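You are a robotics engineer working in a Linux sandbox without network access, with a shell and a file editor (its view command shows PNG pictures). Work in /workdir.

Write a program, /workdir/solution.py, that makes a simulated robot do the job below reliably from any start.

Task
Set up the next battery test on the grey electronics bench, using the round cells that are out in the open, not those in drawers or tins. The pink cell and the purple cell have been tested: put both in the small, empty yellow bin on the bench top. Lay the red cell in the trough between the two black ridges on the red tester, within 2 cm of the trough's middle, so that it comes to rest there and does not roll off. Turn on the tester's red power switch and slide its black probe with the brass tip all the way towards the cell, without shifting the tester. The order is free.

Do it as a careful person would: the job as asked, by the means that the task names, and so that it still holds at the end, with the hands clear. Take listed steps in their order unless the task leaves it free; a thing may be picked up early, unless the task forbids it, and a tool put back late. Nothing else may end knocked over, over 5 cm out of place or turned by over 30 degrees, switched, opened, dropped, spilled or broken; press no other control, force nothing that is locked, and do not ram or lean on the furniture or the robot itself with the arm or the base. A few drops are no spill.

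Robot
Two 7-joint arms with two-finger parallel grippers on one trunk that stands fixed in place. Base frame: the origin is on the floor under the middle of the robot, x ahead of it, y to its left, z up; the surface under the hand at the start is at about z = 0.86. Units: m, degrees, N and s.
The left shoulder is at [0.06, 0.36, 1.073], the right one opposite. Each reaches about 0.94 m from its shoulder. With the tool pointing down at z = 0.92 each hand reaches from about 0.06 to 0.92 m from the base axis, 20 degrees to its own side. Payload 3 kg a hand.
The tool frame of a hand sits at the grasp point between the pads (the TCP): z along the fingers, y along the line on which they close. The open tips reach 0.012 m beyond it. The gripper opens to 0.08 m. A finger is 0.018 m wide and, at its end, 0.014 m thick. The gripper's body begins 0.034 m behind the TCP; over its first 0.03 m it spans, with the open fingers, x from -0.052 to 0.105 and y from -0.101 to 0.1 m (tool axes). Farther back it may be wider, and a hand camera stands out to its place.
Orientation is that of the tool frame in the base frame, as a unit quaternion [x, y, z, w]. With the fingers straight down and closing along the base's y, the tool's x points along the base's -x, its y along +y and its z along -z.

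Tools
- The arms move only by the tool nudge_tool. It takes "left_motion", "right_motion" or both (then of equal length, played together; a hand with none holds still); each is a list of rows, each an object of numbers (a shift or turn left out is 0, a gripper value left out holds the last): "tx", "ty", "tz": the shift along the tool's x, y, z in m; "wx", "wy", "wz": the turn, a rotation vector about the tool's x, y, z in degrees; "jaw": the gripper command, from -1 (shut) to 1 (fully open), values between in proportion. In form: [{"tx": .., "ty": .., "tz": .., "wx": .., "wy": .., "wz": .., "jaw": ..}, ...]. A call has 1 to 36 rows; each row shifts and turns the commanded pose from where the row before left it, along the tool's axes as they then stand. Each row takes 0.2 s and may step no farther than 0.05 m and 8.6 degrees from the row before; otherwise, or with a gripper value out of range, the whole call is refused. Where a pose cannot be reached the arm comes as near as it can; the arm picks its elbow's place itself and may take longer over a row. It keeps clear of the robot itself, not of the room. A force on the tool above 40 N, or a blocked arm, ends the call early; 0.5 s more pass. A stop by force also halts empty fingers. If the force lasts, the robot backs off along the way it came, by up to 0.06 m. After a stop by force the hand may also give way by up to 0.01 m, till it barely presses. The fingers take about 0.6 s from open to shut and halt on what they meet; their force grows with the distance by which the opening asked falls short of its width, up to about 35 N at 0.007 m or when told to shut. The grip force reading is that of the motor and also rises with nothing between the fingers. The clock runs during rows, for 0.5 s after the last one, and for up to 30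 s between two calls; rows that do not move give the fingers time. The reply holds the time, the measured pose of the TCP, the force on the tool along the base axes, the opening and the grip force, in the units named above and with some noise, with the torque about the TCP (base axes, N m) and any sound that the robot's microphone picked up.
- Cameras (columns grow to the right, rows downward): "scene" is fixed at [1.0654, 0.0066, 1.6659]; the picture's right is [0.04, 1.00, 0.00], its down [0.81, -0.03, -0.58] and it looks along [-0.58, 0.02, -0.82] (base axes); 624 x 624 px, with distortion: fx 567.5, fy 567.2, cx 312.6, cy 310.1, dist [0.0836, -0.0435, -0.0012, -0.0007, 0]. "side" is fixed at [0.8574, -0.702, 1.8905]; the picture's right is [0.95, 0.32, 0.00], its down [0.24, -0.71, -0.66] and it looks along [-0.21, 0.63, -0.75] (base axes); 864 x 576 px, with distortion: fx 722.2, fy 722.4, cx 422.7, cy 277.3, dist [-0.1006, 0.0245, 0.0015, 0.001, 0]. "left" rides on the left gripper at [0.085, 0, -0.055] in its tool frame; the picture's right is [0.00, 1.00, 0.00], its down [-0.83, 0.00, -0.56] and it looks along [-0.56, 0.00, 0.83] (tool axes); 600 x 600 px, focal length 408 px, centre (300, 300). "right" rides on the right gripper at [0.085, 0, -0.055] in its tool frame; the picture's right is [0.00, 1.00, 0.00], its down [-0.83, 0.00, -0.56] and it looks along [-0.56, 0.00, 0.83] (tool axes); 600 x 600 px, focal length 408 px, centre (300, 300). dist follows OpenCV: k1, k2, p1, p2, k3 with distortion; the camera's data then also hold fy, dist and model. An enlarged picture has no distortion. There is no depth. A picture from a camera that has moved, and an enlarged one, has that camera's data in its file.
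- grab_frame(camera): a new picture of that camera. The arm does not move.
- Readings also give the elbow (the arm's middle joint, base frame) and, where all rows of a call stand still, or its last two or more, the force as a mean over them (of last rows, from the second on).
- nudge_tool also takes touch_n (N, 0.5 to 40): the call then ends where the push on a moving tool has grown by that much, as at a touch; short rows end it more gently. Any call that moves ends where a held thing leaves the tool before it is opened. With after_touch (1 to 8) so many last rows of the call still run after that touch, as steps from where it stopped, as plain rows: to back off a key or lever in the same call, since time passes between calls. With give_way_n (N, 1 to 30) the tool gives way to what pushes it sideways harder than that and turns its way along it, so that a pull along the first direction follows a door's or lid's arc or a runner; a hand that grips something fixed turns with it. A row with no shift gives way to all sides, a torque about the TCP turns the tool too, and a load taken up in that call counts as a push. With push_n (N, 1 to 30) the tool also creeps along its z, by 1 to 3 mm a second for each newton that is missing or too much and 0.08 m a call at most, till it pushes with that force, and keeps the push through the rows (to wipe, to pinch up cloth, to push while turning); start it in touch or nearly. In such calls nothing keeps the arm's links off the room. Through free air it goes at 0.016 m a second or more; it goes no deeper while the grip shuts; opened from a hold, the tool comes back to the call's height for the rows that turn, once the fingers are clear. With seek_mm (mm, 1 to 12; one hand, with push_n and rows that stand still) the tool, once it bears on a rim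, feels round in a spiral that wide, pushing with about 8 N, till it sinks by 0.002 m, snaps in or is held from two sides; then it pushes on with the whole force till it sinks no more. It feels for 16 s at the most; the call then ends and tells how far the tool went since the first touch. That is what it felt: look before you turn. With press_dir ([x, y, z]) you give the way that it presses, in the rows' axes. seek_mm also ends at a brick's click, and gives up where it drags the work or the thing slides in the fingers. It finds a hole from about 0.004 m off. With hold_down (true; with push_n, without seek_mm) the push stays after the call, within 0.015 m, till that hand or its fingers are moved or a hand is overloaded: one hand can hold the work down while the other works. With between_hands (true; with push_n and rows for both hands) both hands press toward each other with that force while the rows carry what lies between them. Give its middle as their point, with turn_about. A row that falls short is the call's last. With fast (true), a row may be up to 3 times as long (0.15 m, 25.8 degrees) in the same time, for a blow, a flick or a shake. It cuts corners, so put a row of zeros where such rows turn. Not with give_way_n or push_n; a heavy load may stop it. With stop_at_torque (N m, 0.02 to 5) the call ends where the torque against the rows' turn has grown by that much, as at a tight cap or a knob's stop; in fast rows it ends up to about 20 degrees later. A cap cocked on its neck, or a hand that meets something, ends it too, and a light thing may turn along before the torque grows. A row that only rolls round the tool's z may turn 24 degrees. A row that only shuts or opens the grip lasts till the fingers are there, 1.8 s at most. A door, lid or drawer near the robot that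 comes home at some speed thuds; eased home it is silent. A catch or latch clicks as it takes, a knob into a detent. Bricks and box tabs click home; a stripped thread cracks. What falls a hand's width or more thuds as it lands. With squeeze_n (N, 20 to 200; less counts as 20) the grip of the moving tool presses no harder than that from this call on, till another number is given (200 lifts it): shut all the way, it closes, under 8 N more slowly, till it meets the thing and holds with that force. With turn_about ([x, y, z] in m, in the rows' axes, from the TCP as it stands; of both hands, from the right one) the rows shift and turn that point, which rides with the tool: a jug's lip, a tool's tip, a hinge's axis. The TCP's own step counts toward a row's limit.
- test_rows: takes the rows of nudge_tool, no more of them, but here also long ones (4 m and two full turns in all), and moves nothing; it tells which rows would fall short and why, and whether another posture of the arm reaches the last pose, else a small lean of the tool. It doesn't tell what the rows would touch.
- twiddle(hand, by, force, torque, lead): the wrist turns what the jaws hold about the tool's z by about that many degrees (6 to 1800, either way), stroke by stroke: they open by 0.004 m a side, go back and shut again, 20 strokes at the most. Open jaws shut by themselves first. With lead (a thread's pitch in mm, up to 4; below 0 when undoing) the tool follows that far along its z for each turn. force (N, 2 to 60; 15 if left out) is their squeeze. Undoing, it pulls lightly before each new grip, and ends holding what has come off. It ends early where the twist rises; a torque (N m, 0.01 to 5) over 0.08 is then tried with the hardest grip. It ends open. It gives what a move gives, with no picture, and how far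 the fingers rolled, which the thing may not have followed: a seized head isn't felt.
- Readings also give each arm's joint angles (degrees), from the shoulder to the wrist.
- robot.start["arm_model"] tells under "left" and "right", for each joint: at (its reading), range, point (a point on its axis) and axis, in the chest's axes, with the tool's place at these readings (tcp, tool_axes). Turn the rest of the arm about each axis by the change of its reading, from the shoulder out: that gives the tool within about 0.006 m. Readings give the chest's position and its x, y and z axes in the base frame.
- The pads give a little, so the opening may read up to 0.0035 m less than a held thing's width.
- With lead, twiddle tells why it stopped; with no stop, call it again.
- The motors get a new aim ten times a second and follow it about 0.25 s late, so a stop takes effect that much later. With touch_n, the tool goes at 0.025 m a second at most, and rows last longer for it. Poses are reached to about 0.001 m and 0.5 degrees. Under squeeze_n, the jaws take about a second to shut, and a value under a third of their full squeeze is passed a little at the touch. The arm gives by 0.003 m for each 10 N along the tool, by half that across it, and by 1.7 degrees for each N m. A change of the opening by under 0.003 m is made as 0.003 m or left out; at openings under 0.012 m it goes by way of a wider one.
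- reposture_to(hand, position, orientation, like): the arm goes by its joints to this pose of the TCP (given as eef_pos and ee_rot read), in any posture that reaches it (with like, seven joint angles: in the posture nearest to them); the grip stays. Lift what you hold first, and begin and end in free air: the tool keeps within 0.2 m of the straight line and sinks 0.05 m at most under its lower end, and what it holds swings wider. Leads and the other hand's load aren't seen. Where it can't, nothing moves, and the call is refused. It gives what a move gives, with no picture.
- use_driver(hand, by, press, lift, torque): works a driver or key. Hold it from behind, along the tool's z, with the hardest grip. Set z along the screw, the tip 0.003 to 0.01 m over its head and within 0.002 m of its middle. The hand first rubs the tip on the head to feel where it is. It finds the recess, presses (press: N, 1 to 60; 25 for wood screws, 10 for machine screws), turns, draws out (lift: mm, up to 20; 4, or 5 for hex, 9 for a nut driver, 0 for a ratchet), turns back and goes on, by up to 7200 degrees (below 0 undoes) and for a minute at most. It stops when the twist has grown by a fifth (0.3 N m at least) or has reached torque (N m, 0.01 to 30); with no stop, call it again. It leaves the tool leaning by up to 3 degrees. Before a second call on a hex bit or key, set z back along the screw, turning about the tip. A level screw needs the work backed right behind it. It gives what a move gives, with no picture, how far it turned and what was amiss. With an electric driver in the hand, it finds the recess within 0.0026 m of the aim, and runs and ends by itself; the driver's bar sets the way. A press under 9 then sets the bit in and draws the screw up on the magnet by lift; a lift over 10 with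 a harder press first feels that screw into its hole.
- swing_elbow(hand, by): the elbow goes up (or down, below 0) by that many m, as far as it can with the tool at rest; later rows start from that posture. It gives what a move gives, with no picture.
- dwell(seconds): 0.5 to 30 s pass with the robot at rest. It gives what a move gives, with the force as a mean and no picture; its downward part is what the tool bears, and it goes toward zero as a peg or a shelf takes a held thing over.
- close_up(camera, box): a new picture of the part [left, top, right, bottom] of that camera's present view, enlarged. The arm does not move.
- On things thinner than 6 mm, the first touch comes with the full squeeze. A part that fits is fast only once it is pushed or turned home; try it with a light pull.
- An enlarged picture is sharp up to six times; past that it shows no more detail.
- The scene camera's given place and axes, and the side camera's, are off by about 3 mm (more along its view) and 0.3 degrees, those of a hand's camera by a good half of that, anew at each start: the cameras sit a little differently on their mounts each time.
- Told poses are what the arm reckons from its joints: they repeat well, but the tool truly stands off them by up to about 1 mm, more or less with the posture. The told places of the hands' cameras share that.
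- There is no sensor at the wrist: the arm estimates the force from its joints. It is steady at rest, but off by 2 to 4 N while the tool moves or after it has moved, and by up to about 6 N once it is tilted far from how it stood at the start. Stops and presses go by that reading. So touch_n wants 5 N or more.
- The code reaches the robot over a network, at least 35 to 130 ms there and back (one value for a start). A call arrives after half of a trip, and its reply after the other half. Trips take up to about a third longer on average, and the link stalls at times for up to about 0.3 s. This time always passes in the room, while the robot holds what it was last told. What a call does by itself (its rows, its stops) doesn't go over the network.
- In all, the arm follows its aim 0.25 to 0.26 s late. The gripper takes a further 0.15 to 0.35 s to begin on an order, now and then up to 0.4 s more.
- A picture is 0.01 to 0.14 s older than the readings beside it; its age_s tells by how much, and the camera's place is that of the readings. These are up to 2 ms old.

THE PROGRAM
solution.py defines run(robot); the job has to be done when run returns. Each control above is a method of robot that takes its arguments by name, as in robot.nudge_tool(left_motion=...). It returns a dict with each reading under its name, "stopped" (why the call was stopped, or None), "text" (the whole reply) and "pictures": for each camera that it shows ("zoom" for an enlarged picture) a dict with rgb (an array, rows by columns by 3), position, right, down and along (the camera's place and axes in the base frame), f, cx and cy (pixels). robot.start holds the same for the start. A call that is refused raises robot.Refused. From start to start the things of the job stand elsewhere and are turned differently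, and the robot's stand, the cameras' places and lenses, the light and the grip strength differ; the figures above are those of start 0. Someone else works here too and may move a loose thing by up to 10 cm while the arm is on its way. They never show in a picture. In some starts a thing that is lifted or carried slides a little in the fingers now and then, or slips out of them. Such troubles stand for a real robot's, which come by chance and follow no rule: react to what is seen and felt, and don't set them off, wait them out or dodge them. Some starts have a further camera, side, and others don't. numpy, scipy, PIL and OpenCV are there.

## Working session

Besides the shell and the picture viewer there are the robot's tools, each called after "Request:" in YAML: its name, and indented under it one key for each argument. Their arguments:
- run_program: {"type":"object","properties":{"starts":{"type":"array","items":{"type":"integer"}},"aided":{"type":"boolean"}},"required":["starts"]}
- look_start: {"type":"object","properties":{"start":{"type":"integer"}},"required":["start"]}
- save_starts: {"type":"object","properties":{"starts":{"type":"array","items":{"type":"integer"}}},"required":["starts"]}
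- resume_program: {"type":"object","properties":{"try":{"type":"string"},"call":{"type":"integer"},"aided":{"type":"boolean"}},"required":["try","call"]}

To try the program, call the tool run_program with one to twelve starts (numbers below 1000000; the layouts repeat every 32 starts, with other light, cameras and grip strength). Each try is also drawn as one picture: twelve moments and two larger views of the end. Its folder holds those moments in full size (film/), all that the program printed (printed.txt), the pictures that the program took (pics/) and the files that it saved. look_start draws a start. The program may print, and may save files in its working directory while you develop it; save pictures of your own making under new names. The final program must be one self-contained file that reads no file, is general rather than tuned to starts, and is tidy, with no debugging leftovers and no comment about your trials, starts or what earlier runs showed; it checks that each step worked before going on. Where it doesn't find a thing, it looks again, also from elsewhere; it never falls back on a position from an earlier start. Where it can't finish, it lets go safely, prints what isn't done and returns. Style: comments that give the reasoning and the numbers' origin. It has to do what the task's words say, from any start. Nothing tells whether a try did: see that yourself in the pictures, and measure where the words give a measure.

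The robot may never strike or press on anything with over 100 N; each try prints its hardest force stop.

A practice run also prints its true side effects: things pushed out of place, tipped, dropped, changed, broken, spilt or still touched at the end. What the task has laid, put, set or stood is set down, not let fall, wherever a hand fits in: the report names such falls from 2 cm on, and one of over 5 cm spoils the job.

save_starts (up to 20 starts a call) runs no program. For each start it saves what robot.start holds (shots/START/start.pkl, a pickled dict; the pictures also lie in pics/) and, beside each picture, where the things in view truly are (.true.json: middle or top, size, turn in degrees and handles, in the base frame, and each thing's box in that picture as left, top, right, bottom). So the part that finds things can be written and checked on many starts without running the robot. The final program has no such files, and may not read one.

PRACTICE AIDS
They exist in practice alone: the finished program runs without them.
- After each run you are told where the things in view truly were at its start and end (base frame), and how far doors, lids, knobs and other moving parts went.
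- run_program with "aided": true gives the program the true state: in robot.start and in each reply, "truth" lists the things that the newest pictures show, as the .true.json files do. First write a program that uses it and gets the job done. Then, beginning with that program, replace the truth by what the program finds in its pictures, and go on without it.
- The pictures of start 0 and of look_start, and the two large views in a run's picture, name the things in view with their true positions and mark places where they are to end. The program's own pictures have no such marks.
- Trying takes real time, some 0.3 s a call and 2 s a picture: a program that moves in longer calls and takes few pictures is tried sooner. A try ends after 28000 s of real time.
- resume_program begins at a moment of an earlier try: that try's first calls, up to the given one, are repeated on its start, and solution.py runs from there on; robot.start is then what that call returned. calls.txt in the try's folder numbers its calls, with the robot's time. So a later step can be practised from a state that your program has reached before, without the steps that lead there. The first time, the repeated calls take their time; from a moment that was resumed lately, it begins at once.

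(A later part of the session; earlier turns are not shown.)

Request:
run_program:
  starts: [0,1,12,17]
  aided: true

```text
start 0: the program ran to its end; ended at 158 s after 74 calls; force stops 0; side effects: none; picture: runs/007_start0/film.png
truly, at the start (base frame, m): lithium cell middle [0.695, 0.048, 0.869], turned 116.0 degrees; bin top [0.577, -0.082, 0.864], turned 0.0 degrees; lithium cell middle [0.544, 0.144, 0.869], turned 101.0 degrees; lithium cell middle [0.56, 0.05, 0.869], turned -90.0 degrees; tester trough top [0.835, -0.027, 0.89], turned -90.0 degrees; cell tester power switch middle [0.773, -0.085, 0.903], turned to -0.0 degrees (shut 0.0, open 50.0); cell tester probe middle [0.835, -0.092, 0.908], slid to 0.0 (shut 0.0, open 0.02); breadboard middle [0.532, -0.235, 0.864], turned -83.0 degrees; memory chip middle [0.514, -0.334, 0.864], turned -102.0 degrees; screwdriver middle [0.632, -0.289, 0.871], turned -103.0 degrees; panel jack middle [0.61, 0.3, 0.87], turned -90.0 degrees; memory chip middle [0.513, -0.417, 0.864], turned -80.0 degrees; servo middle [0.602, -0.424, 0.874], turned -86.0 degrees; parts bin middle [0.577, -0.082, 0.89], turned 0.0 degrees; lithium cell middle [0.52, 0.4, 0.869], turned 180.0 degrees; bench power supply power switch middle [0.787, 0.395, 0.917], turned to -0.0 degrees (shut 0.0, open 50.0)
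truly, at the end (base frame, m): lithium cell middle [0.579, -0.056, 0.873], turned -178.0 degrees; bin top [0.577, -0.082, 0.864], turned 0.0 degrees; lithium cell middle [0.577, -0.107, 0.873], turned 180.0 degrees; lithium cell middle [0.836, -0.021, 0.899], turned -90.0 degrees; tester trough top [0.835, -0.027, 0.89], turned -90.0 degrees; cell tester power switch middle [0.783, -0.085, 0.903], turned to 49.1 degrees (shut 0.0, open 50.0); cell tester probe middle [0.835, -0.073, 0.908], slid to 0.019 (shut 0.0, open 0.02); lithium cell middle [0.52, 0.4, 0.869], turned 180.0 degrees; memory chip middle [0.513, -0.417, 0.864], turned -80.0 degrees; lithium cell middle [0.52, 0.48, 0.869], turned 180.0 degrees; potentiometer middle [0.513, -0.479, 0.871], turned -78.0 degrees; memory chip middle [0.514, -0.334, 0.864], turned -102.0 degrees; capacitor middle [0.511, -0.54, 0.875], turned -80.0 degrees; servo middle [0.602, -0.424, 0.874], turned -86.0 degrees; control knob middle [0.611, -0.482, 0.868], turned -77.0 degrees; panel jack middle [0.61, 0.3, 0.87], turned -90.0 degrees
truly, parts that move: cell tester power switch turns from 0 (shut) to 50 (open) degrees: -0 at the start, -0 to 49.1 on the way, 49.1 at the end; cell tester probe slides from 0 (shut) to 20 (open) mm: 0 at the start, 0 to 19.1 on the way, 19 at the end; bench power supply power switch turns from 0 (shut) to 50 (open) degrees: -0 at the start, -0 to -0 on the way, -0 at the end; pack charger start button slides from 0 (shut) to 3 (open) mm: -0 at the start, -0 to -0 on the way, -0 at the end; bench power supply voltage dial turns from 0 (shut) to 240 (open) degrees: 0 at the start, 0 to 0 on the way, 0 at the end; pack charger power switch turns from 0 (shut) to 50 (open) degrees: -0 at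 the start, -0 to -0 on the way, -0 at the end; pack charger current dial turns from 0 (shut) to 180 (open) degrees: 0 at the start, 0 to 0 on the way, 0 at the end
re right look/work_controls/run real 189s
  #55 t117 l 18r  at [0.8136 0.039  0.9666] e [-1.   0.3  0.2] 0.2d F[2.6, 0.8, -0.5] op 0.0 j7 -89.3 
  LOWER left [0.8136 0.039  0.9096] z [ 0.18 -0.47 -0.86] x [ 0.1   0.88 -0.46] op 0.000 None posture [  0.667 -79.23 ]
  #56 t120 l 13r {'touch_n': 8} at [0.8136 0.039  0.9096] e [-0.9  0.9  0.5] 0.2d F[2.8, 0.8, 0.8] op 0.0 j7 -91.8 
  #57 t122 l 8r {'push_n': 28, 'hold_down': True} at [0.8136 0.039  0.9096] e [-1.1  0.9 -2.4] 0.3d F[-5.3, 1.9, 28.1] op 0.0 j7 -92.1 
  #58 picture right look/work_controls/run real 205s
  #59 t124 r 3r  at [ 0.746  -0.0893  0.9639] e [-0.8  0.1 -0.7] 0.3d F[-0.1, 1.9, -1.0] op 0.0 j7 -79.0 
  LOWER right [ 0.746  -0.0893  0.9193] z [ 0.    0.34 -0.94] x [-0.   -0.94 -0.34] op 0.000 None posture [  0.628 -73.53 ]
  #60 t127 r 10r {'touch_n': 8} at [ 0.746  -0.0893  0.9193] e [-0.2  0.1 -1.1] 0.3d F[-0.4, 0.0, 0.0] op 0.0 j7 -79.8 
  #61 t130 r 13r  at [ 0.7695 -0.0894  0.9193] e [-0.2 -0.1  1.7] 0.4d F[-4.0, -0.3, 3.2] op 0.0 j7 -79.3 
  #62 picture right look/push/work_controls real 223s
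  #63 t131 r 2r  at [ 0.7615 -0.0894  0.9193] e [ 0.1 -0.3 -0.7] 0.4d F[0.7, 3.3, -2.0] op 0.0 j7 -79.5 
  #64 t133 r 6r  at [ 0.8338 -0.1159  0.9633] e [ 0.1 -0.2 -0.8] 0.1d F[0.2, 2.4, -0.6] op 0.0 j7 -83.0 
  LOWER right [ 0.8338 -0.1159  0.9193] z [ 0.2   0.34 -0.92] x [ 0.07 -0.94 -0.33] op 0.000 None posture [  0.669 -80.289]
  #65 t136 r 10r {'touch_n': 8} at [ 0.8338 -0.1159  0.9193] e [ 0.7 -0.4 -0.8] 0.1d F[0.6, 0.2, -0.6] op 0.0 j7 -84.0 
  #66 t139 r 15r  at [ 0.8339 -0.0889  0.9193] e [ 1.3 -4.7 -1.5] 0.4d F[-0.9, -9.0, -1.0] op 0.0 j7 -81.6 
  #67 picture right look/push/work_controls real 247s
  #68 t140 r 2r  at [ 0.8339 -0.0969  0.9193] e [ 0.5  0.3 -1.4] 0.2d F[-1.0, 1.9, -1.3] op 0.0 j7 -82.3 
  #69 t142 r 4r  at [ 0.8338 -0.1159  0.9633] e [ 0.9 -0.  -1.2] 0.2d F[-0.3, 1.9, -0.3] op 0.0 j7 -82.8 
  #70 t143 l 2r  at [0.8136 0.039  0.9396] e [ -1.2   0.5 -19.8] 0.2d F[3.5, -0.4, -0.1] op 0.0 j7 -91.2 
  #71 t147 l 19r  at [0.45 0.42 1.12] e [1.  0.1 0. ] 0.3d F[0.1, 0.3, -1.5] op 0.0 j7 -4.7 
  #72 t152 r 12r  at [0.755  0.0015 1.0068] e [ 0.3  0.  -1.8] 0.3d F[-0.9, 0.2, -0.2] op 0.0794 j7 -97.1 
  #73 picture right look/look_down/run real 267s
     tester [ 0.8095 -0.0305  0.86  ] -0 q0.80 s1.00 err [-0.5 -0.5] -0.1d
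  #74 t158 r 22r  at [ 0.45 -0.42  1.12] e [-0.8  0.8 -1.5] 0.3d F[-0.8, 0.2, 0.4] op 0.0794 j7 -1.7 








































 calls 74 real 275

start 1: the program ran to its end; ended at 161 s after 85 calls; force stops 0; side effects: none; picture: runs/007_start1/film.png
truly, at the start (base frame, m): lithium cell middle [0.724, 0.046, 0.869], turned 28.0 degrees; bin top [0.59, -0.15, 0.864], turned -180.0 degrees; lithium cell middle [0.61, 0.1, 0.869], turned -180.0 degrees; lithium cell middle [0.62, -0.018, 0.869], turned -90.0 degrees; tester trough top [0.885, -0.077, 0.89], turned -90.0 degrees; cell tester power switch middle [0.823, -0.135, 0.903], turned to -0.0 degrees (shut 0.0, open 50.0); cell tester probe middle [0.885, -0.141, 0.908], slid to 0.0 (shut 0.0, open 0.02); panel jack middle [0.66, 0.25, 0.87], turned -90.0 degrees; breadboard middle [0.582, -0.285, 0.864], turned -83.0 degrees; lithium cell middle [0.57, 0.35, 0.869], turned -180.0 degrees; parts bin middle [0.59, -0.15, 0.89], turned -180.0 degrees; screwdriver middle [0.682, -0.339, 0.871], turned -103.0 degrees; memory chip middle [0.564, -0.383, 0.864], turned -102.0 degrees; panel lead middle [0.743, 0.116, 0.863]; memory chip middle [0.564, -0.467, 0.864], turned -80.0 degrees; servo middle [0.653, -0.474, 0.874], turned -86.0 degrees
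truly, at the end (base frame, m): lithium cell middle [0.59, -0.123, 0.873], turned -1.0 degrees; bin top [0.59, -0.15, 0.864], turned -180.0 degrees; lithium cell middle [0.588, -0.174, 0.873], turned 178.0 degrees; lithium cell middle [0.883, -0.07, 0.899], turned -90.0 degrees; tester trough top [0.885, -0.077, 0.89], turned -90.0 degrees; cell tester power switch middle [0.832, -0.135, 0.903], turned to 44.9 degrees (shut 0.0, open 50.0); cell tester probe middle [0.885, -0.122, 0.908], slid to 0.019 (shut 0.0, open 0.02); lithium cell middle [0.57, 0.43, 0.869], turned -180.0 degrees; memory chip middle [0.564, -0.383, 0.864], turned -102.0 degrees; memory chip middle [0.564, -0.467, 0.864], turned -80.0 degrees; lithium cell middle [0.57, 0.35, 0.869], turned -180.0 degrees; potentiometer middle [0.563, -0.529, 0.871], turned -78.0 degrees; breadboard middle [0.582, -0.285, 0.864], turned -83.0 degrees; capacitor middle [0.562, -0.59, 0.875], turned -80.0 degrees; servo middle [0.653, -0.474, 0.874], turned -86.0 degrees; control knob middle [0.661, -0.532, 0.868], turned -77.0 degrees
truly, parts that move: cell tester power switch turns from 0 (shut) to 50 (open) degrees: -0 at the start, -0 to 44.9 on the way, 44.9 at the end; cell tester probe slides from 0 (shut) to 20 (open) mm: 0 at the start, 0 to 19.1 on the way, 19 at the end; pack charger start button slides from 0 (shut) to 3 (open) mm: -0 at the start, -0 to -0 on the way, -0 at the end; bench power supply voltage dial turns from 0 (shut) to 240 (open) degrees: 0 at the start, 0 to 0 on the way, 0 at the end; pack charger power switch turns from 0 (shut) to 50 (open) degrees: -0 at the start, -0 to -0 on the way, -0 at the end; pack charger current dial turns from 0 (shut) to 180 (open) degrees: 0 at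 the start, 0 to 0 on the way, 0 at the end
6  0.9645] e [-0.4  0.2 -0. ] 0.3d F[-1.4, -1.6, 3.2] op 0.0 j7 -83.8 
  LOWER left [ 0.861  -0.0096  0.9117] z [ 0.36 -0.47 -0.81] x [ 0.19  0.88 -0.43] op 0.000 None posture [  0.701 -81.281]
  #67 t123 l 12r {'touch_n': 8} at [ 0.861  -0.0096  0.9117] e [ 0.   0.3 -0.3] 0.3d F[-0.1, 1.3, 2.2] op 0.0 j7 -85.6 
  #68 t126 l 8r {'push_n': 28, 'hold_down': True} at [ 0.861  -0.0096  0.9117] e [-0.3  0.6 -3.4] 0.7d F[-11.2, 3.2, 28.4] op 0.0 j7 -86.1 
  #69 picture right look/work_controls/run real 211s
     tester [ 0.8607 -0.0788  0.86  ] -0 q0.54 s0.88 err [0.7 1.2] -0.1d
  #70 t128 r 3r  at [ 0.7966 -0.1378  0.9639] e [-0.6  0.8  0.6] 0.2d F[-0.1, 1.4, -1.0] op 0.0 j7 -81.0 
  LOWER right [ 0.7966 -0.1378  0.9193] z [ 0.    0.34 -0.94] x [-0.   -0.94 -0.34] op 0.000 None posture [  0.665 -77.932]
  #71 t130 r 10r {'touch_n': 8} at [ 0.7966 -0.1378  0.9193] e [0.1 0.5 0.7] 0.2d F[0.1, -0.5, -0.3] op 0.0 j7 -82.2 
  #72 t133 r 13r  at [ 0.8201 -0.1379  0.9193] e [-1.6  0.9  4.4] 0.2d F[-7.5, -0.4, 5.6] op 0.0 j7 -81.5 
  #73 picture right look/push/work_controls real 230s
  #74 t134 r 2r  at [ 0.8121 -0.1379  0.9193] e [0.4 0.4 1.3] 0.2d F[1.0, 0.1, -1.0] op 0.0 j7 -81.8 
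  #75 t136 r 7r  at [ 0.8834 -0.1644  0.9614] e [0.  0.2 0.9] 0.3d F[-0.4, 0.2, -0.1] op 0.0 j7 -89.9 
  LOWER right [ 0.8834 -0.1644  0.9189] z [ 0.38  0.34 -0.86] x [ 0.14 -0.94 -0.31] op 0.000 None posture [  0.675 -88.13 ]
  #76 t139 r 10r {'touch_n': 8} at [ 0.8834 -0.1644  0.9189] e [0.9 0.2 0.2] 0.3d F[0.6, 0.1, 0.2] op 0.0 j7 -91.0 
  #77 t143 r 15r  at [ 0.8834 -0.1374  0.9189] e [ 2.  -5.7 -0.3] 0.6d F[0.1, -11.0, -0.2] op 0.0 j7 -88.4 
  #78 picture right look/push/work_controls real 252s
  #79 t144 r 2r  at [ 0.8834 -0.1454  0.9189] e [0.9 0.2 0.1] 0.3d F[0.6, -0.5, -0.2] op 0.0 j7 -89.1 
  #80 t145 r 4r  at [ 0.8834 -0.1644  0.9614] e [ 0.7  0.8 -0.7] 0.3d F[-0.8, 0.3, -1.2] op 0.0 j7 -90.7 
  #81 t146 l 2r  at [ 0.861  -0.0096  0.9417] e [ -0.2   0.6 -23.1] 0.3d F[0.4, -0.4, 2.8] op 0.0 j7 -85.4 
  #82 t151 l 21r  at [0.45 0.42 1.12] e [-0.9 -0.2  0.6] 0.2d F[1.1, -0.3, 0.5] op 0.0 j7 -9.1 
  #83 t155 r 12r  at [ 0.8056 -0.047   1.0068] e [ 0.6  0.2 -0.1] 0.2d F[0.8, 0.3, 0.2] op 0.0796 j7 -104.5 
  #84 picture right look/look_down/run real 273s
     tester [ 0.8593 -0.0802  0.86  ] 0 q0.82 s1.00 err [-0.7 -0.2] 0.0d
  #85 t161 r 22r  at [ 0.45 -0.42  1.12] e [-0.2  0.6 -1.3] 0.2d F[1.2, 0.6, 0.5] op 0.0796 j7 -0.9 








































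 calls 85 real 281

start 12: the program ran to its end; ended at 54 s after 29 calls; force stops 0; side effects: cell is still touched; picture: runs/007_start12/film.png
truly, at the start (base frame, m): lithium cell middle [0.67, 0.104, 0.871], turned -74.0 degrees; bin top [0.636, -0.097, 0.864], turned 92.0 degrees; lithium cell middle [0.557, 0.107, 0.869], turned -168.0 degrees; lithium cell middle [0.556, 0.037, 0.869], turned -90.0 degrees; tester trough top [0.835, -0.027, 0.89], turned -90.0 degrees; cell tester power switch middle [0.773, -0.085, 0.903], turned to -0.0 degrees (shut 0.0, open 50.0); cell tester probe middle [0.835, -0.091, 0.908], slid to 0.0 (shut 0.0, open 0.02); panel jack middle [0.61, 0.3, 0.87], turned -90.0 degrees; memory chip middle [0.514, -0.333, 0.864], turned -102.0 degrees; breadboard middle [0.532, -0.235, 0.864], turned -83.0 degrees; screwdriver middle [0.632, -0.289, 0.871], turned -103.0 degrees; servo middle [0.603, -0.424, 0.874], turned -86.0 degrees; lithium cell middle [0.52, 0.4, 0.869], turned -180.0 degrees; panel lead middle [0.693, 0.166, 0.863]; memory chip middle [0.514, -0.417, 0.864], turned -80.0 degrees; potentiometer middle [0.513, -0.479, 0.871], turned -78.0 degrees
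truly, at the end (base frame, m): lithium cell middle [0.608, -0.094, 0.873], turned -88.0 degrees; bin top [0.636, -0.097, 0.864], turned 92.0 degrees; lithium cell middle [0.661, 0.008, 0.963], turned -89.0 degrees; lithium cell middle [0.556, 0.037, 0.869], turned -90.0 degrees; tester trough top [0.835, -0.027, 0.89], turned -90.0 degrees; cell tester power switch middle [0.773, -0.085, 0.903], turned to -0.0 degrees (shut 0.0, open 50.0); cell tester probe middle [0.835, -0.091, 0.908], slid to 0.0 (shut 0.0, open 0.02); parts bin middle [0.636, -0.097, 0.89], turned 92.0 degrees; panel lead middle [0.693, 0.166, 0.863]; cell tester middle [0.81, -0.03, 0.886], turned -90.0 degrees; memory chip middle [0.514, -0.417, 0.864], turned -80.0 degrees; potentiometer middle [0.513, -0.479, 0.871], turned -78.0 degrees; memory chip middle [0.514, -0.333, 0.864], turned -102.0 degrees; capacitor middle [0.512, -0.54, 0.875], turned -80.0 degrees; servo middle [0.603, -0.424, 0.874], turned -86.0 degrees; panel jack middle [0.61, 0.3, 0.87], turned -90.0 degrees
truly, parts that move: cell tester power switch turns from 0 (shut) to 50 (open) degrees: -0 at the start, -0 to -0 on the way, -0 at the end; cell tester probe slides from 0 (shut) to 20 (open) mm: 0 at the start, 0 to 0 on the way, 0 at the end; pack charger start button slides from 0 (shut) to 3 (open) mm: -0 at the start, -0 to -0 on the way, -0 at the end
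-0.1022  0.8878] e [-0.1 -0.1 -0. ] 0.1d F[-0.2, -0.6, 1.2] op 0.0272 j7 -38.5 
  #16 t32 l 2r  at [ 0.608  -0.1024  0.8998] e [ 0.1 -0.1  0.1] 0.1d F[1.5, -1.3, 0.4] op 0.0272 j7 -38.7 
  #17 t35 l 11r  at [ 0.6228 -0.0493  1.1668] e [ 0.  -0.3  0.4] 0.2d F[-0.8, -2.5, 0.5] op 0.0798 j7 -81.4 
  #18 picture left look/look_down/survey real 60s
     bin [ 0.6364 -0.0973  0.86  ] 92 q0.93 s1.00 err [ 0.4 -0.3] -0.2d
     tester [ 0.8102 -0.0299  0.86  ] 0 q0.81 s1.00 err [0.2 0.1] 0.3d
     pink [ 0.6074 -0.0938  0.873 ] 92 q0.91 s1.00 err [-0.6  0.2  0. ] 0.4d
     purple [0.5583 0.1067 0.869 ] 12 q0.95 s1.00 err [ 1.3 -0.3  0. ] 0.4d
     red [0.5563 0.0377 0.869 ] 90 q0.98 s1.00 err [0.3 0.7 0. ] 0.1d
  #19 t39 l 10r  at [0.574  0.1101 0.953 ] e [ 0.2 -0.4  0.7] 0.3d F[-1.0, -1.4, -1.1] op 0.0358 j7 -136.5 
  #20 picture left look/pick/move_cell real 66s
     purple [0.5594 0.1075 0.869 ] 12 q0.90 s1.00 err [2.4 0.5 0. ] 0.4d
     red [0.5561 0.039  0.869 ] 90 q0.93 s1.00 err [0.1 2.  0. ] -0.1d
  #21 t41 l 3r  at [0.575  0.1109 0.953 ] e [ 0.2 -0.1  0.7] 0.3d F[-0.4, -1.7, 0.2] op 0.0358 j7 -136.6 
  LOWER left [0.575  0.1109 0.874 ] z [ 0. -0. -1.] x [0.98 0.21 0.  ] op 0.036 grip [-16.  -0.   5.] lean 0 w 0.018 posture [   0.484 -141.789]
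  #22 t45 l 17r {'touch_n': 8} at [0.575  0.1109 0.874 ] e [-0.2 -0.3  1. ] 0.3d F[0.1, -0.8, 1.0] op 0.0358 j7 -132.8 
  #23 t46 l 1r  at [0.575  0.1109 0.874 ] e [-0.2 -0.3  0.9] 0.3d F[0.2, -0.9, 0.9] op 0.0173 j7 -132.8 
  #24 t48 l 5r  at [0.575  0.1109 0.953 ] e [-0.3 -0.7  1.3] 0.3d F[-0.8, -2.0, -1.4] op 0.0173 j7 -136.4 
  #25 picture left look_past_cell/move_cell real 81s
     inhand q 0.5336814 [-0.0535  0.0142  0.2684]
     in hand [-69.5   0.   19.2] lean -15.4 true [-18.2   0.2   6.4]
  #26 t51 l 13r  at [ 0.6621 -0.0244  0.9616] e [-0.  -0.2  0.8] 0.1d F[0.7, -0.7, -0.8] op 0.0173 j7 -61.9 
  #27 picture left look_past_cell/place real 89s
     inhand q 0.6231203 [-0.05    0.0175  0.1656]
     in hand [-119.4    0.    36.7] lean -24.9 true [-18.6  -0.7   5.5]
  #28 t54 l 4r  at [0.6605 0.0284 0.9629] e [ 0.1 -0.   0.4] 0.2d F[-0.3, -0.6, -1.1] op 0.0173 j7 -69.7 
  #29 picture left look_past_cell/place real 96s
     inhand q 0.68627656 [0.0114 0.0044 0.2868]
     in hand [-108.1    0.    41.1] lean -41.3 true [-19.3  -0.2   6.6]
  RAISE the hand doesn't fit in to lay the purple cell down
TROUBLE the hand doesn't fit in to lay the purple cell down








































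 calls 29 real 98

start 17: the program ran to its end; ended at 171 s after 80 calls; force stops 0; side effects: none; picture: runs/007_start17/film.png
truly, at the start (base frame, m): lithium cell middle [0.695, 0.048, 0.869], turned 116.0 degrees; bin top [0.643, -0.066, 0.864], turned -104.0 degrees; lithium cell middle [0.559, 0.124, 0.869], turned 36.0 degrees; lithium cell middle [0.576, 0.051, 0.869], turned -90.0 degrees; tester trough top [0.835, -0.027, 0.89], turned -90.0 degrees; cell tester power switch middle [0.773, -0.085, 0.903], turned to -0.0 degrees (shut 0.0, open 50.0); cell tester probe middle [0.835, -0.092, 0.908], slid to 0.0 (shut 0.0, open 0.02); breadboard middle [0.532, -0.235, 0.864], turned -83.0 degrees; screwdriver middle [0.632, -0.289, 0.871], turned -103.0 degrees; memory chip middle [0.514, -0.334, 0.864], turned -102.0 degrees; parts bin middle [0.643, -0.066, 0.89], turned -104.0 degrees; panel jack middle [0.61, 0.3, 0.87], turned -90.0 degrees; panel lead middle [0.693, 0.166, 0.863]; memory chip middle [0.513, -0.417, 0.864], turned -80.0 degrees; lithium cell middle [0.52, 0.4, 0.869], turned 180.0 degrees; servo middle [0.602, -0.424, 0.874], turned -86.0 degrees
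truly, at the end (base frame, m): lithium cell middle [0.634, -0.085, 0.873], turned 160.0 degrees; bin top [0.643, -0.066, 0.864], turned -104.0 degrees; lithium cell middle [0.667, -0.063, 0.873], turned 164.0 degrees; lithium cell middle [0.837, -0.021, 0.899], turned -90.0 degrees; tester trough top [0.835, -0.027, 0.89], turned -90.0 degrees; cell tester power switch middle [0.783, -0.085, 0.903], turned to 50.0 degrees (shut 0.0, open 50.0); cell tester probe middle [0.835, -0.073, 0.908], slid to 0.019 (shut 0.0, open 0.02); lithium cell middle [0.52, 0.4, 0.869], turned 180.0 degrees; memory chip middle [0.513, -0.417, 0.864], turned -80.0 degrees; potentiometer middle [0.513, -0.479, 0.871], turned -78.0 degrees; memory chip middle [0.514, -0.334, 0.864], turned -102.0 degrees; capacitor middle [0.511, -0.54, 0.875], turned -80.0 degrees; servo middle [0.602, -0.424, 0.874], turned -86.0 degrees; control knob middle [0.611, -0.482, 0.868], turned -77.0 degrees; panel jack middle [0.61, 0.3, 0.87], turned -90.0 degrees; breadboard middle [0.532, -0.235, 0.864], turned -83.0 degrees
truly, parts that move: cell tester power switch turns from 0 (shut) to 50 (open) degrees: -0 at the start, -0 to 50 on the way, 50 at the end; cell tester probe slides from 0 (shut) to 20 (open) mm: 0 at the start, 0 to 19.2 on the way, 19 at the end; pack charger start button slides from 0 (shut) to 3 (open) mm: -0 at the start, -0 to -0 on the way, -0 at the end; pack charger power switch turns from 0 (shut) to 50 (open) degrees: -0 at the start, -0 to -0 on the way, -0 at the end; pack charger current dial turns from 0 (shut) to 180 (open) degrees: 0 at the start, 0 to 0 on the way, 0 at the end
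ure [  0.667 -79.509]
  #61 t132 l 13r {'touch_n': 8} at [0.8143 0.0411 0.9096] e [-0.1  0.1 -0.2] 0.3d F[0.3, -0.7, 3.3] op 0.0 j7 -96.6 
  #62 t134 l 8r {'push_n': 28, 'hold_down': True} at [0.8143 0.0411 0.9096] e [-0.3  0.4 -3.2] 0.4d F[-8.9, 1.7, 27.5] op 0.0 j7 -96.8 
  #63 picture right look/work_controls/run real 232s
     tester [ 0.811  -0.0287  0.86  ] -0 q0.56 s0.88 err [1.  1.3] -0.1d
  #64 t136 r 3r  at [ 0.7469 -0.0877  0.9639] e [-0.3  0.7  0. ] 0.3d F[0.8, 0.8, 0.9] op 0.0 j7 -82.9 
  LOWER right [ 0.7469 -0.0877  0.9193] z [ 0.    0.34 -0.94] x [-0.   -0.94 -0.34] op 0.000 None posture [  0.629 -73.407]
  #65 t139 r 10r {'touch_n': 8} at [ 0.7469 -0.0877  0.9193] e [ 0.2  0.9 -0.6] 0.3d F[0.2, 0.3, -0.1] op 0.0 j7 -84.4 
  #66 t142 r 13r  at [ 0.7704 -0.0877  0.9193] e [-1.2  0.9  1.4] 0.4d F[-7.5, -1.5, 3.8] op 0.0 j7 -83.5 
  #67 picture right look/push/work_controls real 249s
  #68 t143 r 2r  at [ 0.7624 -0.0877  0.9193] e [0.7 0.4 0.2] 0.2d F[1.4, -1.6, 0.2] op 0.0 j7 -83.8 
  #69 t145 r 6r  at [ 0.8348 -0.1143  0.9633] e [ 0.3  0.5 -0.6] 0.3d F[0.7, 0.1, -0.3] op 0.0 j7 -87.7 
  LOWER right [ 0.8348 -0.1143  0.9193] z [ 0.2   0.34 -0.92] x [ 0.07 -0.94 -0.33] op 0.000 None posture [  0.67  -80.163]
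  #70 t148 r 10r {'touch_n': 8} at [ 0.8348 -0.1143  0.9193] e [1.2 1.2 0.1] 0.3d F[1.1, 1.1, 0.1] op 0.0 j7 -89.0 
  #71 t151 r 15r  at [ 0.8348 -0.0873  0.9193] e [ 2.8 -6.3 -0.6] 0.7d F[-0.2, -12.3, 0.9] op 0.0 j7 -86.4 
  #72 picture right look/push/work_controls real 270s
  #73 t152 r 2r  at [ 0.8348 -0.0953  0.9193] e [ 0.6  1.  -0.9] 0.1d F[-0.1, 0.2, 0.7] op 0.0 j7 -87.2 
  #74 t154 r 4r  at [ 0.8348 -0.1143  0.9633] e [ 0.4  1.3 -1. ] 0.1d F[0.9, 0.8, 0.0] op 0.0 j7 -87.4 
  #75 t155 l 2r  at [0.8143 0.0411 0.9396] e [  0.1  -0.1 -20.1] 0.1d F[-0.1, 1.1, 2.3] op 0.0 j7 -95.9 
  #76 t159 l 19r  at [0.45 0.42 1.12] e [-0.1  0.6 -0.2] 0.1d F[0.0, 0.5, 1.8] op 0.0 j7 0.1 
  #77 t163 r 12r  at [0.7559 0.0031 1.0068] e [ 1.6  1.2 -1. ] 0.3d F[1.5, 0.4, -0.7] op 0.0794 j7 -101.2 
  #78 t165 r 3r  at [0.7559 0.0031 1.0068] e [-0.1 -0.4  0.5] 0.2d F[1.1, 0.6, -0.2] op 0.0794 j7 -101.1 
  #79 picture right look/look_down/run real 292s
     tester [ 0.8094 -0.0301  0.86  ] -0 q0.78 s1.00 err [-0.6 -0.1] -0.0d
     red [ 0.8367 -0.0195  0.899 ] 90 q0.88 s1.00 err [-0.3  1.5  0. ] 0.1d
  #80 t171 r 22r  at [ 0.45 -0.42  1.12] e [-1.  -0.4 -1.2] 0.3d F[0.9, 0.4, -1.1] op 0.0794 j7 3.4 








































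 calls 80 real 301
```

```bash
cd /workdir && ls && wc -l src/*.py dev/*.py && cat build.sh && cat src/1_head.py src/2_geom.py src/3_vision.py
```

```text
build.sh
dev
pics
runs
shots
solution.py
src
start0
   53 src/1_head.py
   44 src/2_geom.py
  217 src/3_vision.py
   90 src/4_hand.py
  125 src/5_bench.py
  179 src/6_plan.py
  127 src/7_rig.py
  248 src/8_job.py
   40 dev/base.py
   27 dev/cam.py
  109 dev/debug_tail.py
   11 dev/load.py
   10 dev/m.py
   11 dev/m2.py
   13 dev/mont.py
   19 dev/t_cal.py
   25 dev/t_cal2.py
   29 dev/t_log.py
   15 dev/t_ov.py
   30 dev/t_pad.py
   18 dev/t_perc.py
   25 dev/t_plan.py
   11 dev/tab.py
   17 dev/truth.py
 1493 total
#!/bin/sh
cd /workdir
cat src/*.py > solution.py
[ "$1" = debug ] && cat dev/debug_tail.py >> solution.py
python3 -c "import ast;ast.parse(open('solution.py').read())" && wc -l solution.py
"""Set up the next battery test: the pink and the purple cell go into the yellow
bin, the red cell into the tester's trough, then the tester is switched on and
its probe slid home.

Things are found by fitting the outlines of their known shapes to colour masks
of the hand cameras' pictures. Every pose of a hand is chosen by a search that
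checks the arm's reach and the hand's shape against a height map of the bench.
The tester slides under some 4 N, less than its switch takes, so the left hand
holds it down while the right one works its controls.

Units are m, N and, unless a name or comment says degrees, radians.
"""
import copy
import functools
import heapq
import itertools
import math
from collections import namedtuple

import cv2
import numpy as np
from scipy.ndimage import map_coordinates
from scipy.optimize import minimize
from scipy.spatial.transform import Rotation

UP = np.array([0.0, 0.0, 1.0])
BENCH_Z = 0.86      # from the task; checked against the tester's apparent size

# ------------------------------------------------------------ the things' sizes
# Measured on the things themselves. A box is (centre x, centre y, half x,
# half y, bottom, top) in the thing's frame, with heights over the bench.
CELL_R, CELL_HALF = 0.009, 0.0325           # an 18650 cell
BIN = (0, 0, 0.0525, 0.080, 0, 0.060)
BIN_WALL, BIN_FLOOR = 0.003, 0.004
# The tester's x runs from its display to its trough, y from the probe to the
# metal end plate.
DECK = 0.030                                # height of the tester's flat top
BODY = (0, 0, 0.060, 0.085, 0.003, DECK)
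DISPLAY = (-0.025, 0.030, 0.013, 0.034, DECK, DECK + 0.002)
SWITCH_PLATE = (-0.032, -0.055, 0.020, 0.011, DECK, DECK + 0.002)
LEVER_SWEEP = (-0.032, -0.055, 0.013, 0.006, DECK, DECK + 0.025)
TROUGH = (0.025, 0.003)                     # its middle
RIDGES = [(TROUGH[0] + side * 0.0135, 0.005, 0.0015, 0.033, DECK, DECK + 0.005)
          for side in (-1, 1)]
END_PLATE = (TROUGH[0], 0.047, 0.0125, 0.0035, DECK, DECK + 0.022)
PROBE = (TROUGH[0], -0.0615, 0.011, 0.0075, DECK + 0.002, DECK + 0.034)
BRASS_TIP = (TROUGH[0], -0.0485, 0.0035, 0.0055, DECK, DECK + 0.013)
PROBE_TRAVEL = 0.020
LEVER_SWING = math.radians(25)              # to either side of upright
LEVER_LENGTH, LEVER_HALF = 0.023, 0.003     # from its pivot; half its thickness
CELLS = ("pink", "purple", "red")
THINGS = ("bin", "tester") + CELLS


# --------------------------------------------------------------------- geometry
def unit(v):
    return np.asarray(v, float) / np.linalg.norm(v)


def turn_z(yaw):
    c, s = math.cos(yaw), math.sin(yaw)
    return np.array([[c, -s, 0], [s, c, 0], [0, 0, 1.0]])


def to_base(pose, points):
    """Points of a thing's frame in the base frame; pose is (x, y, z, yaw)."""
    return np.asarray(points, float) @ turn_z(pose[3]).T + pose[:3]


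def to_thing(pose, points):
    return (np.asarray(points, float) - pose[:3]) @ turn_z(pose[3])


def corners(box, rounding=0.0):
    """The corners of a box, each as three points if its edges are rounded."""
    x, y, half_x, half_y, bottom, top = box
    signs = np.array(list(itertools.product((-1, 1), repeat=3)))
    half = np.array([half_x, half_y, (top - bottom) / 2])
    # A rounded edge passes 0.29 radii inside both of its faces.
    insets = [(0, 0, 0)] if not rounding else rounding * np.array(
        [(0, 1, 1), (1, 0, 1), (1, 1, 0), (.29, .29, 1), (.29, 1, .29), (1, .29, .29)])
    return np.vstack([signs * (half - inset) for inset in insets]) + (x, y, (top + bottom) / 2)


def slid(box, by):
    return (box[0], box[1] + by) + box[2:]


def over(box, point, margin=0.0):
    """Whether a point of the thing's frame lies over the box's footprint."""
    return (abs(point[0] - box[0]) < box[2] + margin
            and abs(point[1] - box[1]) < box[3] + margin)



def angle_between(axes, other):
    return math.acos(np.clip((np.sum(axes * other) - 1) / 2, -1, 1))

# ----------------------------------------------------------------------- vision
# Hue ranges (degrees) and least saturation, once the greys are made neutral.
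# The saturations are about half the paint's own, so that a mask ends in the
# middle of a blurred edge. The red cell (hue 2) differs from the tester's case
# (hue 9); the bin (44) differs from the floor (36), and where shade turns the
# bin browner it is more saturated than the floor (0.67).
COLOURS = {
    "pink": [(-45, -9, 0.27)],
    "purple": [(-110, -65, 0.30)],
    "red": [(-7, 5.5, 0.42)],
    "pink in bin": [(-28, 12, 0.27)],
    "purple in bin": [(-110, -28, 0.20)],
    "red in bin": [(4, 20, 0.70)],
    "tester": [(-7, 20, 0.42)],
    "bin": [(39.5, 60, 0.45), (28, 60, 0.80)],
}


class View:
    """One picture with its camera, and what can be measured in it."""

    def __init__(self, picture, origin=None):
        self.origin = np.array(picture["position"] if origin is None else origin, float)
        self.axes = np.array([picture[k] for k in ("right", "down", "along")], float)
        self.focal = np.array([picture["f"], picture.get("fy", picture["f"])], float)
        self.centre = np.array([picture["cx"], picture["cy"]], float)
        self.dist = picture.get("dist")
        rgb = cv2.GaussianBlur(np.asarray(picture["rgb"], np.float32), (0, 0), 0.7)
        # The bench and the fingers are grey: they give the colour cast and the exposure.
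        top, low = rgb.max(2), rgb.min(2)
        grey = rgb[(top - low < 0.25 * top) & (top > 60) & (top < 235)]
        white = np.median(grey, 0) if len(grey) > 500 else np.full(3, 128.0)
        hue, self.saturation, self.value = cv2.split(
            cv2.cvtColor((rgb / white).astype(np.float32), cv2.COLOR_RGB2HSV))
        self.hue = np.where(hue > 200, hue - 360, hue)
        self.clear = np.ones(hue.shape, np.float32)     # 0 where something is in the way
        self._masks = {}

    def project(self, points):
        """Array coordinates (column, row) of points of the base frame."""
        q = (np.asarray(points, float) - self.origin) @ self.axes.T
        x, y = (q[..., i] / np.maximum(q[..., 2], 0.005) for i in (0, 1))
        if self.dist is not None:
            k1, k2, p1, p2, k3 = self.dist
            r = np.minimum(x * x + y * y, 1.0)      # the lens model holds only inside the picture
            gain = 1 + r * (k1 + r * (k2 + r * k3))
            x, y = (x * gain + 2 * p1 * x * y + p2 * (r + 2 * x * x),
                    y * gain + 2 * p2 * x * y + p1 * (r + 2 * y * y))
        return np.stack([x, y], -1) * self.focal + self.centre - 0.5

    def hull(self, points):
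        return cv2.convexHull(self.project(points).astype(np.float32))[:, 0]

    def _limited(self, points, inside, border):
        outline = np.clip(self.hull(points), -5000, 5000).astype(np.int32)
        keep = np.full_like(self.clear, 1 - inside)
        cv2.fillConvexPoly(keep, outline, inside)
        cv2.polylines(keep, [outline], True, 0, 2 * border + 1)
        view = copy.copy(self)
        view.clear = self.clear * keep
        return view

    def behind(self, points, border=3):
        """This view, blind where a convex solid stands in the way."""
        return self._limited(points, 0, border)

    def through(self, points):
        """This view, blind except through a convex opening."""
        return self._limited(points, 1, 0)

    def at_height(self, point, z):
        """Where the line of sight through a point meets the level z."""
        ray = point - self.origin
        return self.origin + ray * (z - self.origin[2]) / ray[2]

    def mask(self, colour, blur=0.0):
        if (colour, blur) not in self._masks:
            if blur:
                mask = cv2.GaussianBlur(self.mask(colour), (0, 0), blur)
            elif colour == "dark":
                mask = 1 - np.clip(self.value, 0, 1)
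            elif colour == "clutter":
                mask = (self.saturation > 0.4) | (self.value < 0.3)
            else:
                # Black plastic mirrors the colours round it, but stays dark.
                lit = self.value > (0.5 if colour == "tester" else 0.3)
                mask = lit & np.any([(self.hue > low) & (self.hue < high) & (self.saturation > least)
                                     for low, high, least in COLOURS[colour]], 0)
            self._masks[colour, blur] = mask.astype(np.float32)
        return self._masks[colour, blur]

    def sample(self, image, pixels, outside=0.0):
        return map_coordinates(image, [pixels[..., 1], pixels[..., 0]], order=1, cval=outside)

    def contrast(self, outlines, colour, blur):
        """How well outlines follow the edges of a colour's mask.

        Each outline is (polygon, sign, number of samples); the sign is 1 where
        the colour lies inside it and -1 where it lies outside. Returns the mean
        step of the mask across them, and the share of them that is in view."""
        points, normals = [], []
        for polygon, sign, count in outlines:
            edges = np.roll(polygon, -1, 0) - polygon
            lengths = np.maximum(np.hypot(*edges.T), 1e-6)
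            ends = np.cumsum(lengths)
            along = (np.arange(count) + 0.5) * ends[-1] / count
            i = np.searchsorted(ends, along)
            tangents = edges[i] / lengths[i, None]
            area = np.sum(polygon[:, 0] * edges[:, 1] - polygon[:, 1] * edges[:, 0])
            points.append(polygon[i] + tangents * (along - ends[i] + lengths[i])[:, None])
            normals.append(tangents[:, ::-1] * (-1, 1) * np.sign(area) * sign)
        points, reach = np.vstack(points), np.vstack(normals) * 1.5 * blur
        pairs = np.array([points + reach, points - reach])
        seen = self.sample(self.clear, pairs).min(0)
        inside, outside = self.sample(self.mask(colour, blur), pairs)
        return np.mean(seen * (inside - outside)), np.mean(seen)

    def top_view(self, colour, z, origin, shape, step):
        """A colour's mask laid on the level z: 1 for it, -1 for another, 0 for unseen."""
        rows, columns = np.indices(shape)
        pixels = self.project(np.stack([origin[0] + rows * step, origin[1] + columns * step,
                                        np.full(shape, z)], -1))
        return cv2.remap(self.clear * (2 * self.mask(colour) - 1), pixels.astype(np.float32), None,
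                         cv2.INTER_LINEAR)

    def blobs(self, colour, z, half_x, half_y, count):
        """The likeliest poses of a flat patch of this colour and size on the level z."""
        step, origin = max(0.0025, half_y / 12), (0.30, -0.75)      # the bench within reach
        chart = self.top_view(colour, z, origin, (int(0.9 / step), int(1.5 / step)), step)
        rim = max(0.008, 0.4 * half_y)
        reach = int(math.hypot(half_x + rim, half_y + rim) / step)
        offsets = np.dstack([*(np.indices((2 * reach + 1,) * 2) - reach) * step,
                             np.zeros((2 * reach + 1,) * 2)])
        yaws, scores = np.radians(np.arange(0, 180, 10)), []
        for yaw in yaws:
            x, y, _ = np.moveaxis(np.abs(offsets @ turn_z(yaw)), -1, 0)
            inner = (x < half_x) & (y < half_y)
            ring = (x < half_x + rim) & (y < half_y + rim) & ~inner
            kernel = (inner / inner.sum() - ring / ring.sum()).astype(np.float32) / 2
            scores.append(cv2.filter2D(chart, -1, kernel, borderType=cv2.BORDER_CONSTANT))
        best, which = np.max(scores, 0), np.argmax(scores, 0)
        found = []
        while len(found) < count and best.max() > 0.3:
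            i, j = np.unravel_index(best.argmax(), best.shape)
            found.append(np.array([origin[0] + i * step, origin[1] + j * step, z, yaws[which[i, j]]]))
            cv2.circle(best, (int(j), int(i)), int(1.5 * half_x / step), 0, -1)
        return found


# A fit's quality is 1 for an outline that lies on a sharp edge wherever it is in view.
Fit = namedtuple("Fit", "values quality seen")


def fit(view, colour, outlines_of, start, scales, blurs=(6, 2.5, 1.2)):
    """Fit the parameters of a shape to a mask, coarse to fine.

    scales gives for each parameter a change that moves the outline by a few
    pixels; a parameter whose scale is 0 stays as it is."""
    values, steps = np.array(start, float), np.diag(scales)[np.nonzero(scales)]
    for blur in blurs:
        simplex = np.vstack([np.zeros(len(steps)), np.eye(len(steps))]) * blur / 4
        result = minimize(lambda u: -view.contrast(outlines_of(values + u @ steps), colour, blur)[0],
                          simplex[0], method="Nelder-Mead",
                          options=dict(initial_simplex=simplex, xatol=0.02 * blur, fatol=1, maxfev=200))
        values = values + result.x @ steps
    step, seen = view.contrast(outlines_of(values), colour, 1.5)
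    return Fit(values, step / 0.85 / max(seen, 0.05), seen)     # blurred, a sharp edge gives 0.85


def cell_outline(view, centre, axis, bare):
    """The outline of a cell's coloured sleeve.

    The sleeve, 63 mm long and chamfered by 1 mm, covers the end with the
    button; the other end is bare metal, and may be the one that faces the camera."""
    to_camera = view.origin - centre
    axis = axis * math.copysign(1, to_camera @ axis)
    front = unit(to_camera - axis * (to_camera @ axis))
    angles = np.radians(np.arange(-90, 270, 15))[:, None]
    circle = np.cos(angles) * front + np.sin(angles) * np.cross(axis, front)

    def ring(along, radius):
        return centre + along * axis + radius * circle

    if bare:
        half = np.vstack([ring(-0.031, CELL_R)[:13], ring(0.031, CELL_R)[12::-1]])
        return [(view.project(half), 1, 80)]
    rings = [ring(end * along, radius) for end in (-1, 1) for along, radius in ((0.0305, CELL_R), (0.0315, 0.008))]
    return [(view.hull(np.vstack(rings)), 1, 80)]


def fit_cell(view, colour, place_of, start, scales, blurs):
    """Fit a cell whose middle and axis are place_of(parameters), whichever end faces the camera."""
    fits = [fit(view, colour, lambda values: cell_outline(view, *place_of(values), bare), start, scales, blurs)
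            for bare in (False, True)]
    return max(fits, key=lambda found: found.quality * found.seen)


BIN_POINTS = np.vstack([corners((0, 0, BIN[2] - dx, BIN[3] - dy) + BIN[4:])
                        for dx, dy in ((0, 0.005), (0.0015, 0.0015), (0.005, 0))])
OUTLINES = {
    "bin": [(BIN_POINTS, 1, 160)],
    "tester": [(corners(BODY, 0.005), 1, 120), (corners(DISPLAY), -1, 60),
               (corners(SWITCH_PLATE), -1, 40)] + [(corners(ridge), -1, 24) for ridge in RIDGES],
}


def fit_thing(view, name, colour, pose, free_height=False):
    """Refine the pose (x, y, z, yaw) of a thing that stands level."""
    pixel = np.linalg.norm(pose[:3] - view.origin) / view.focal[0]
    scales = 5 * pixel * np.array([1, 1, 2 * free_height, 1 / (CELL_HALF if name in CELLS else BODY[3])])
    if name in CELLS:
        # Far off, a cell is too few pixels wide for the coarsest blur.
        return fit_cell(view, colour, lambda values: (values[:3], turn_z(values[3])[:, 0]), pose, scales,
                        (6, 2.5, 1.2) if pixel < 0.0006 else (3, 1.2))
    return fit(view, colour, lambda values: [(view.hull(to_base(values, points)), sign, count)
                                             for points, sign, count in OUTLINES[name]], pose, scales)
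```

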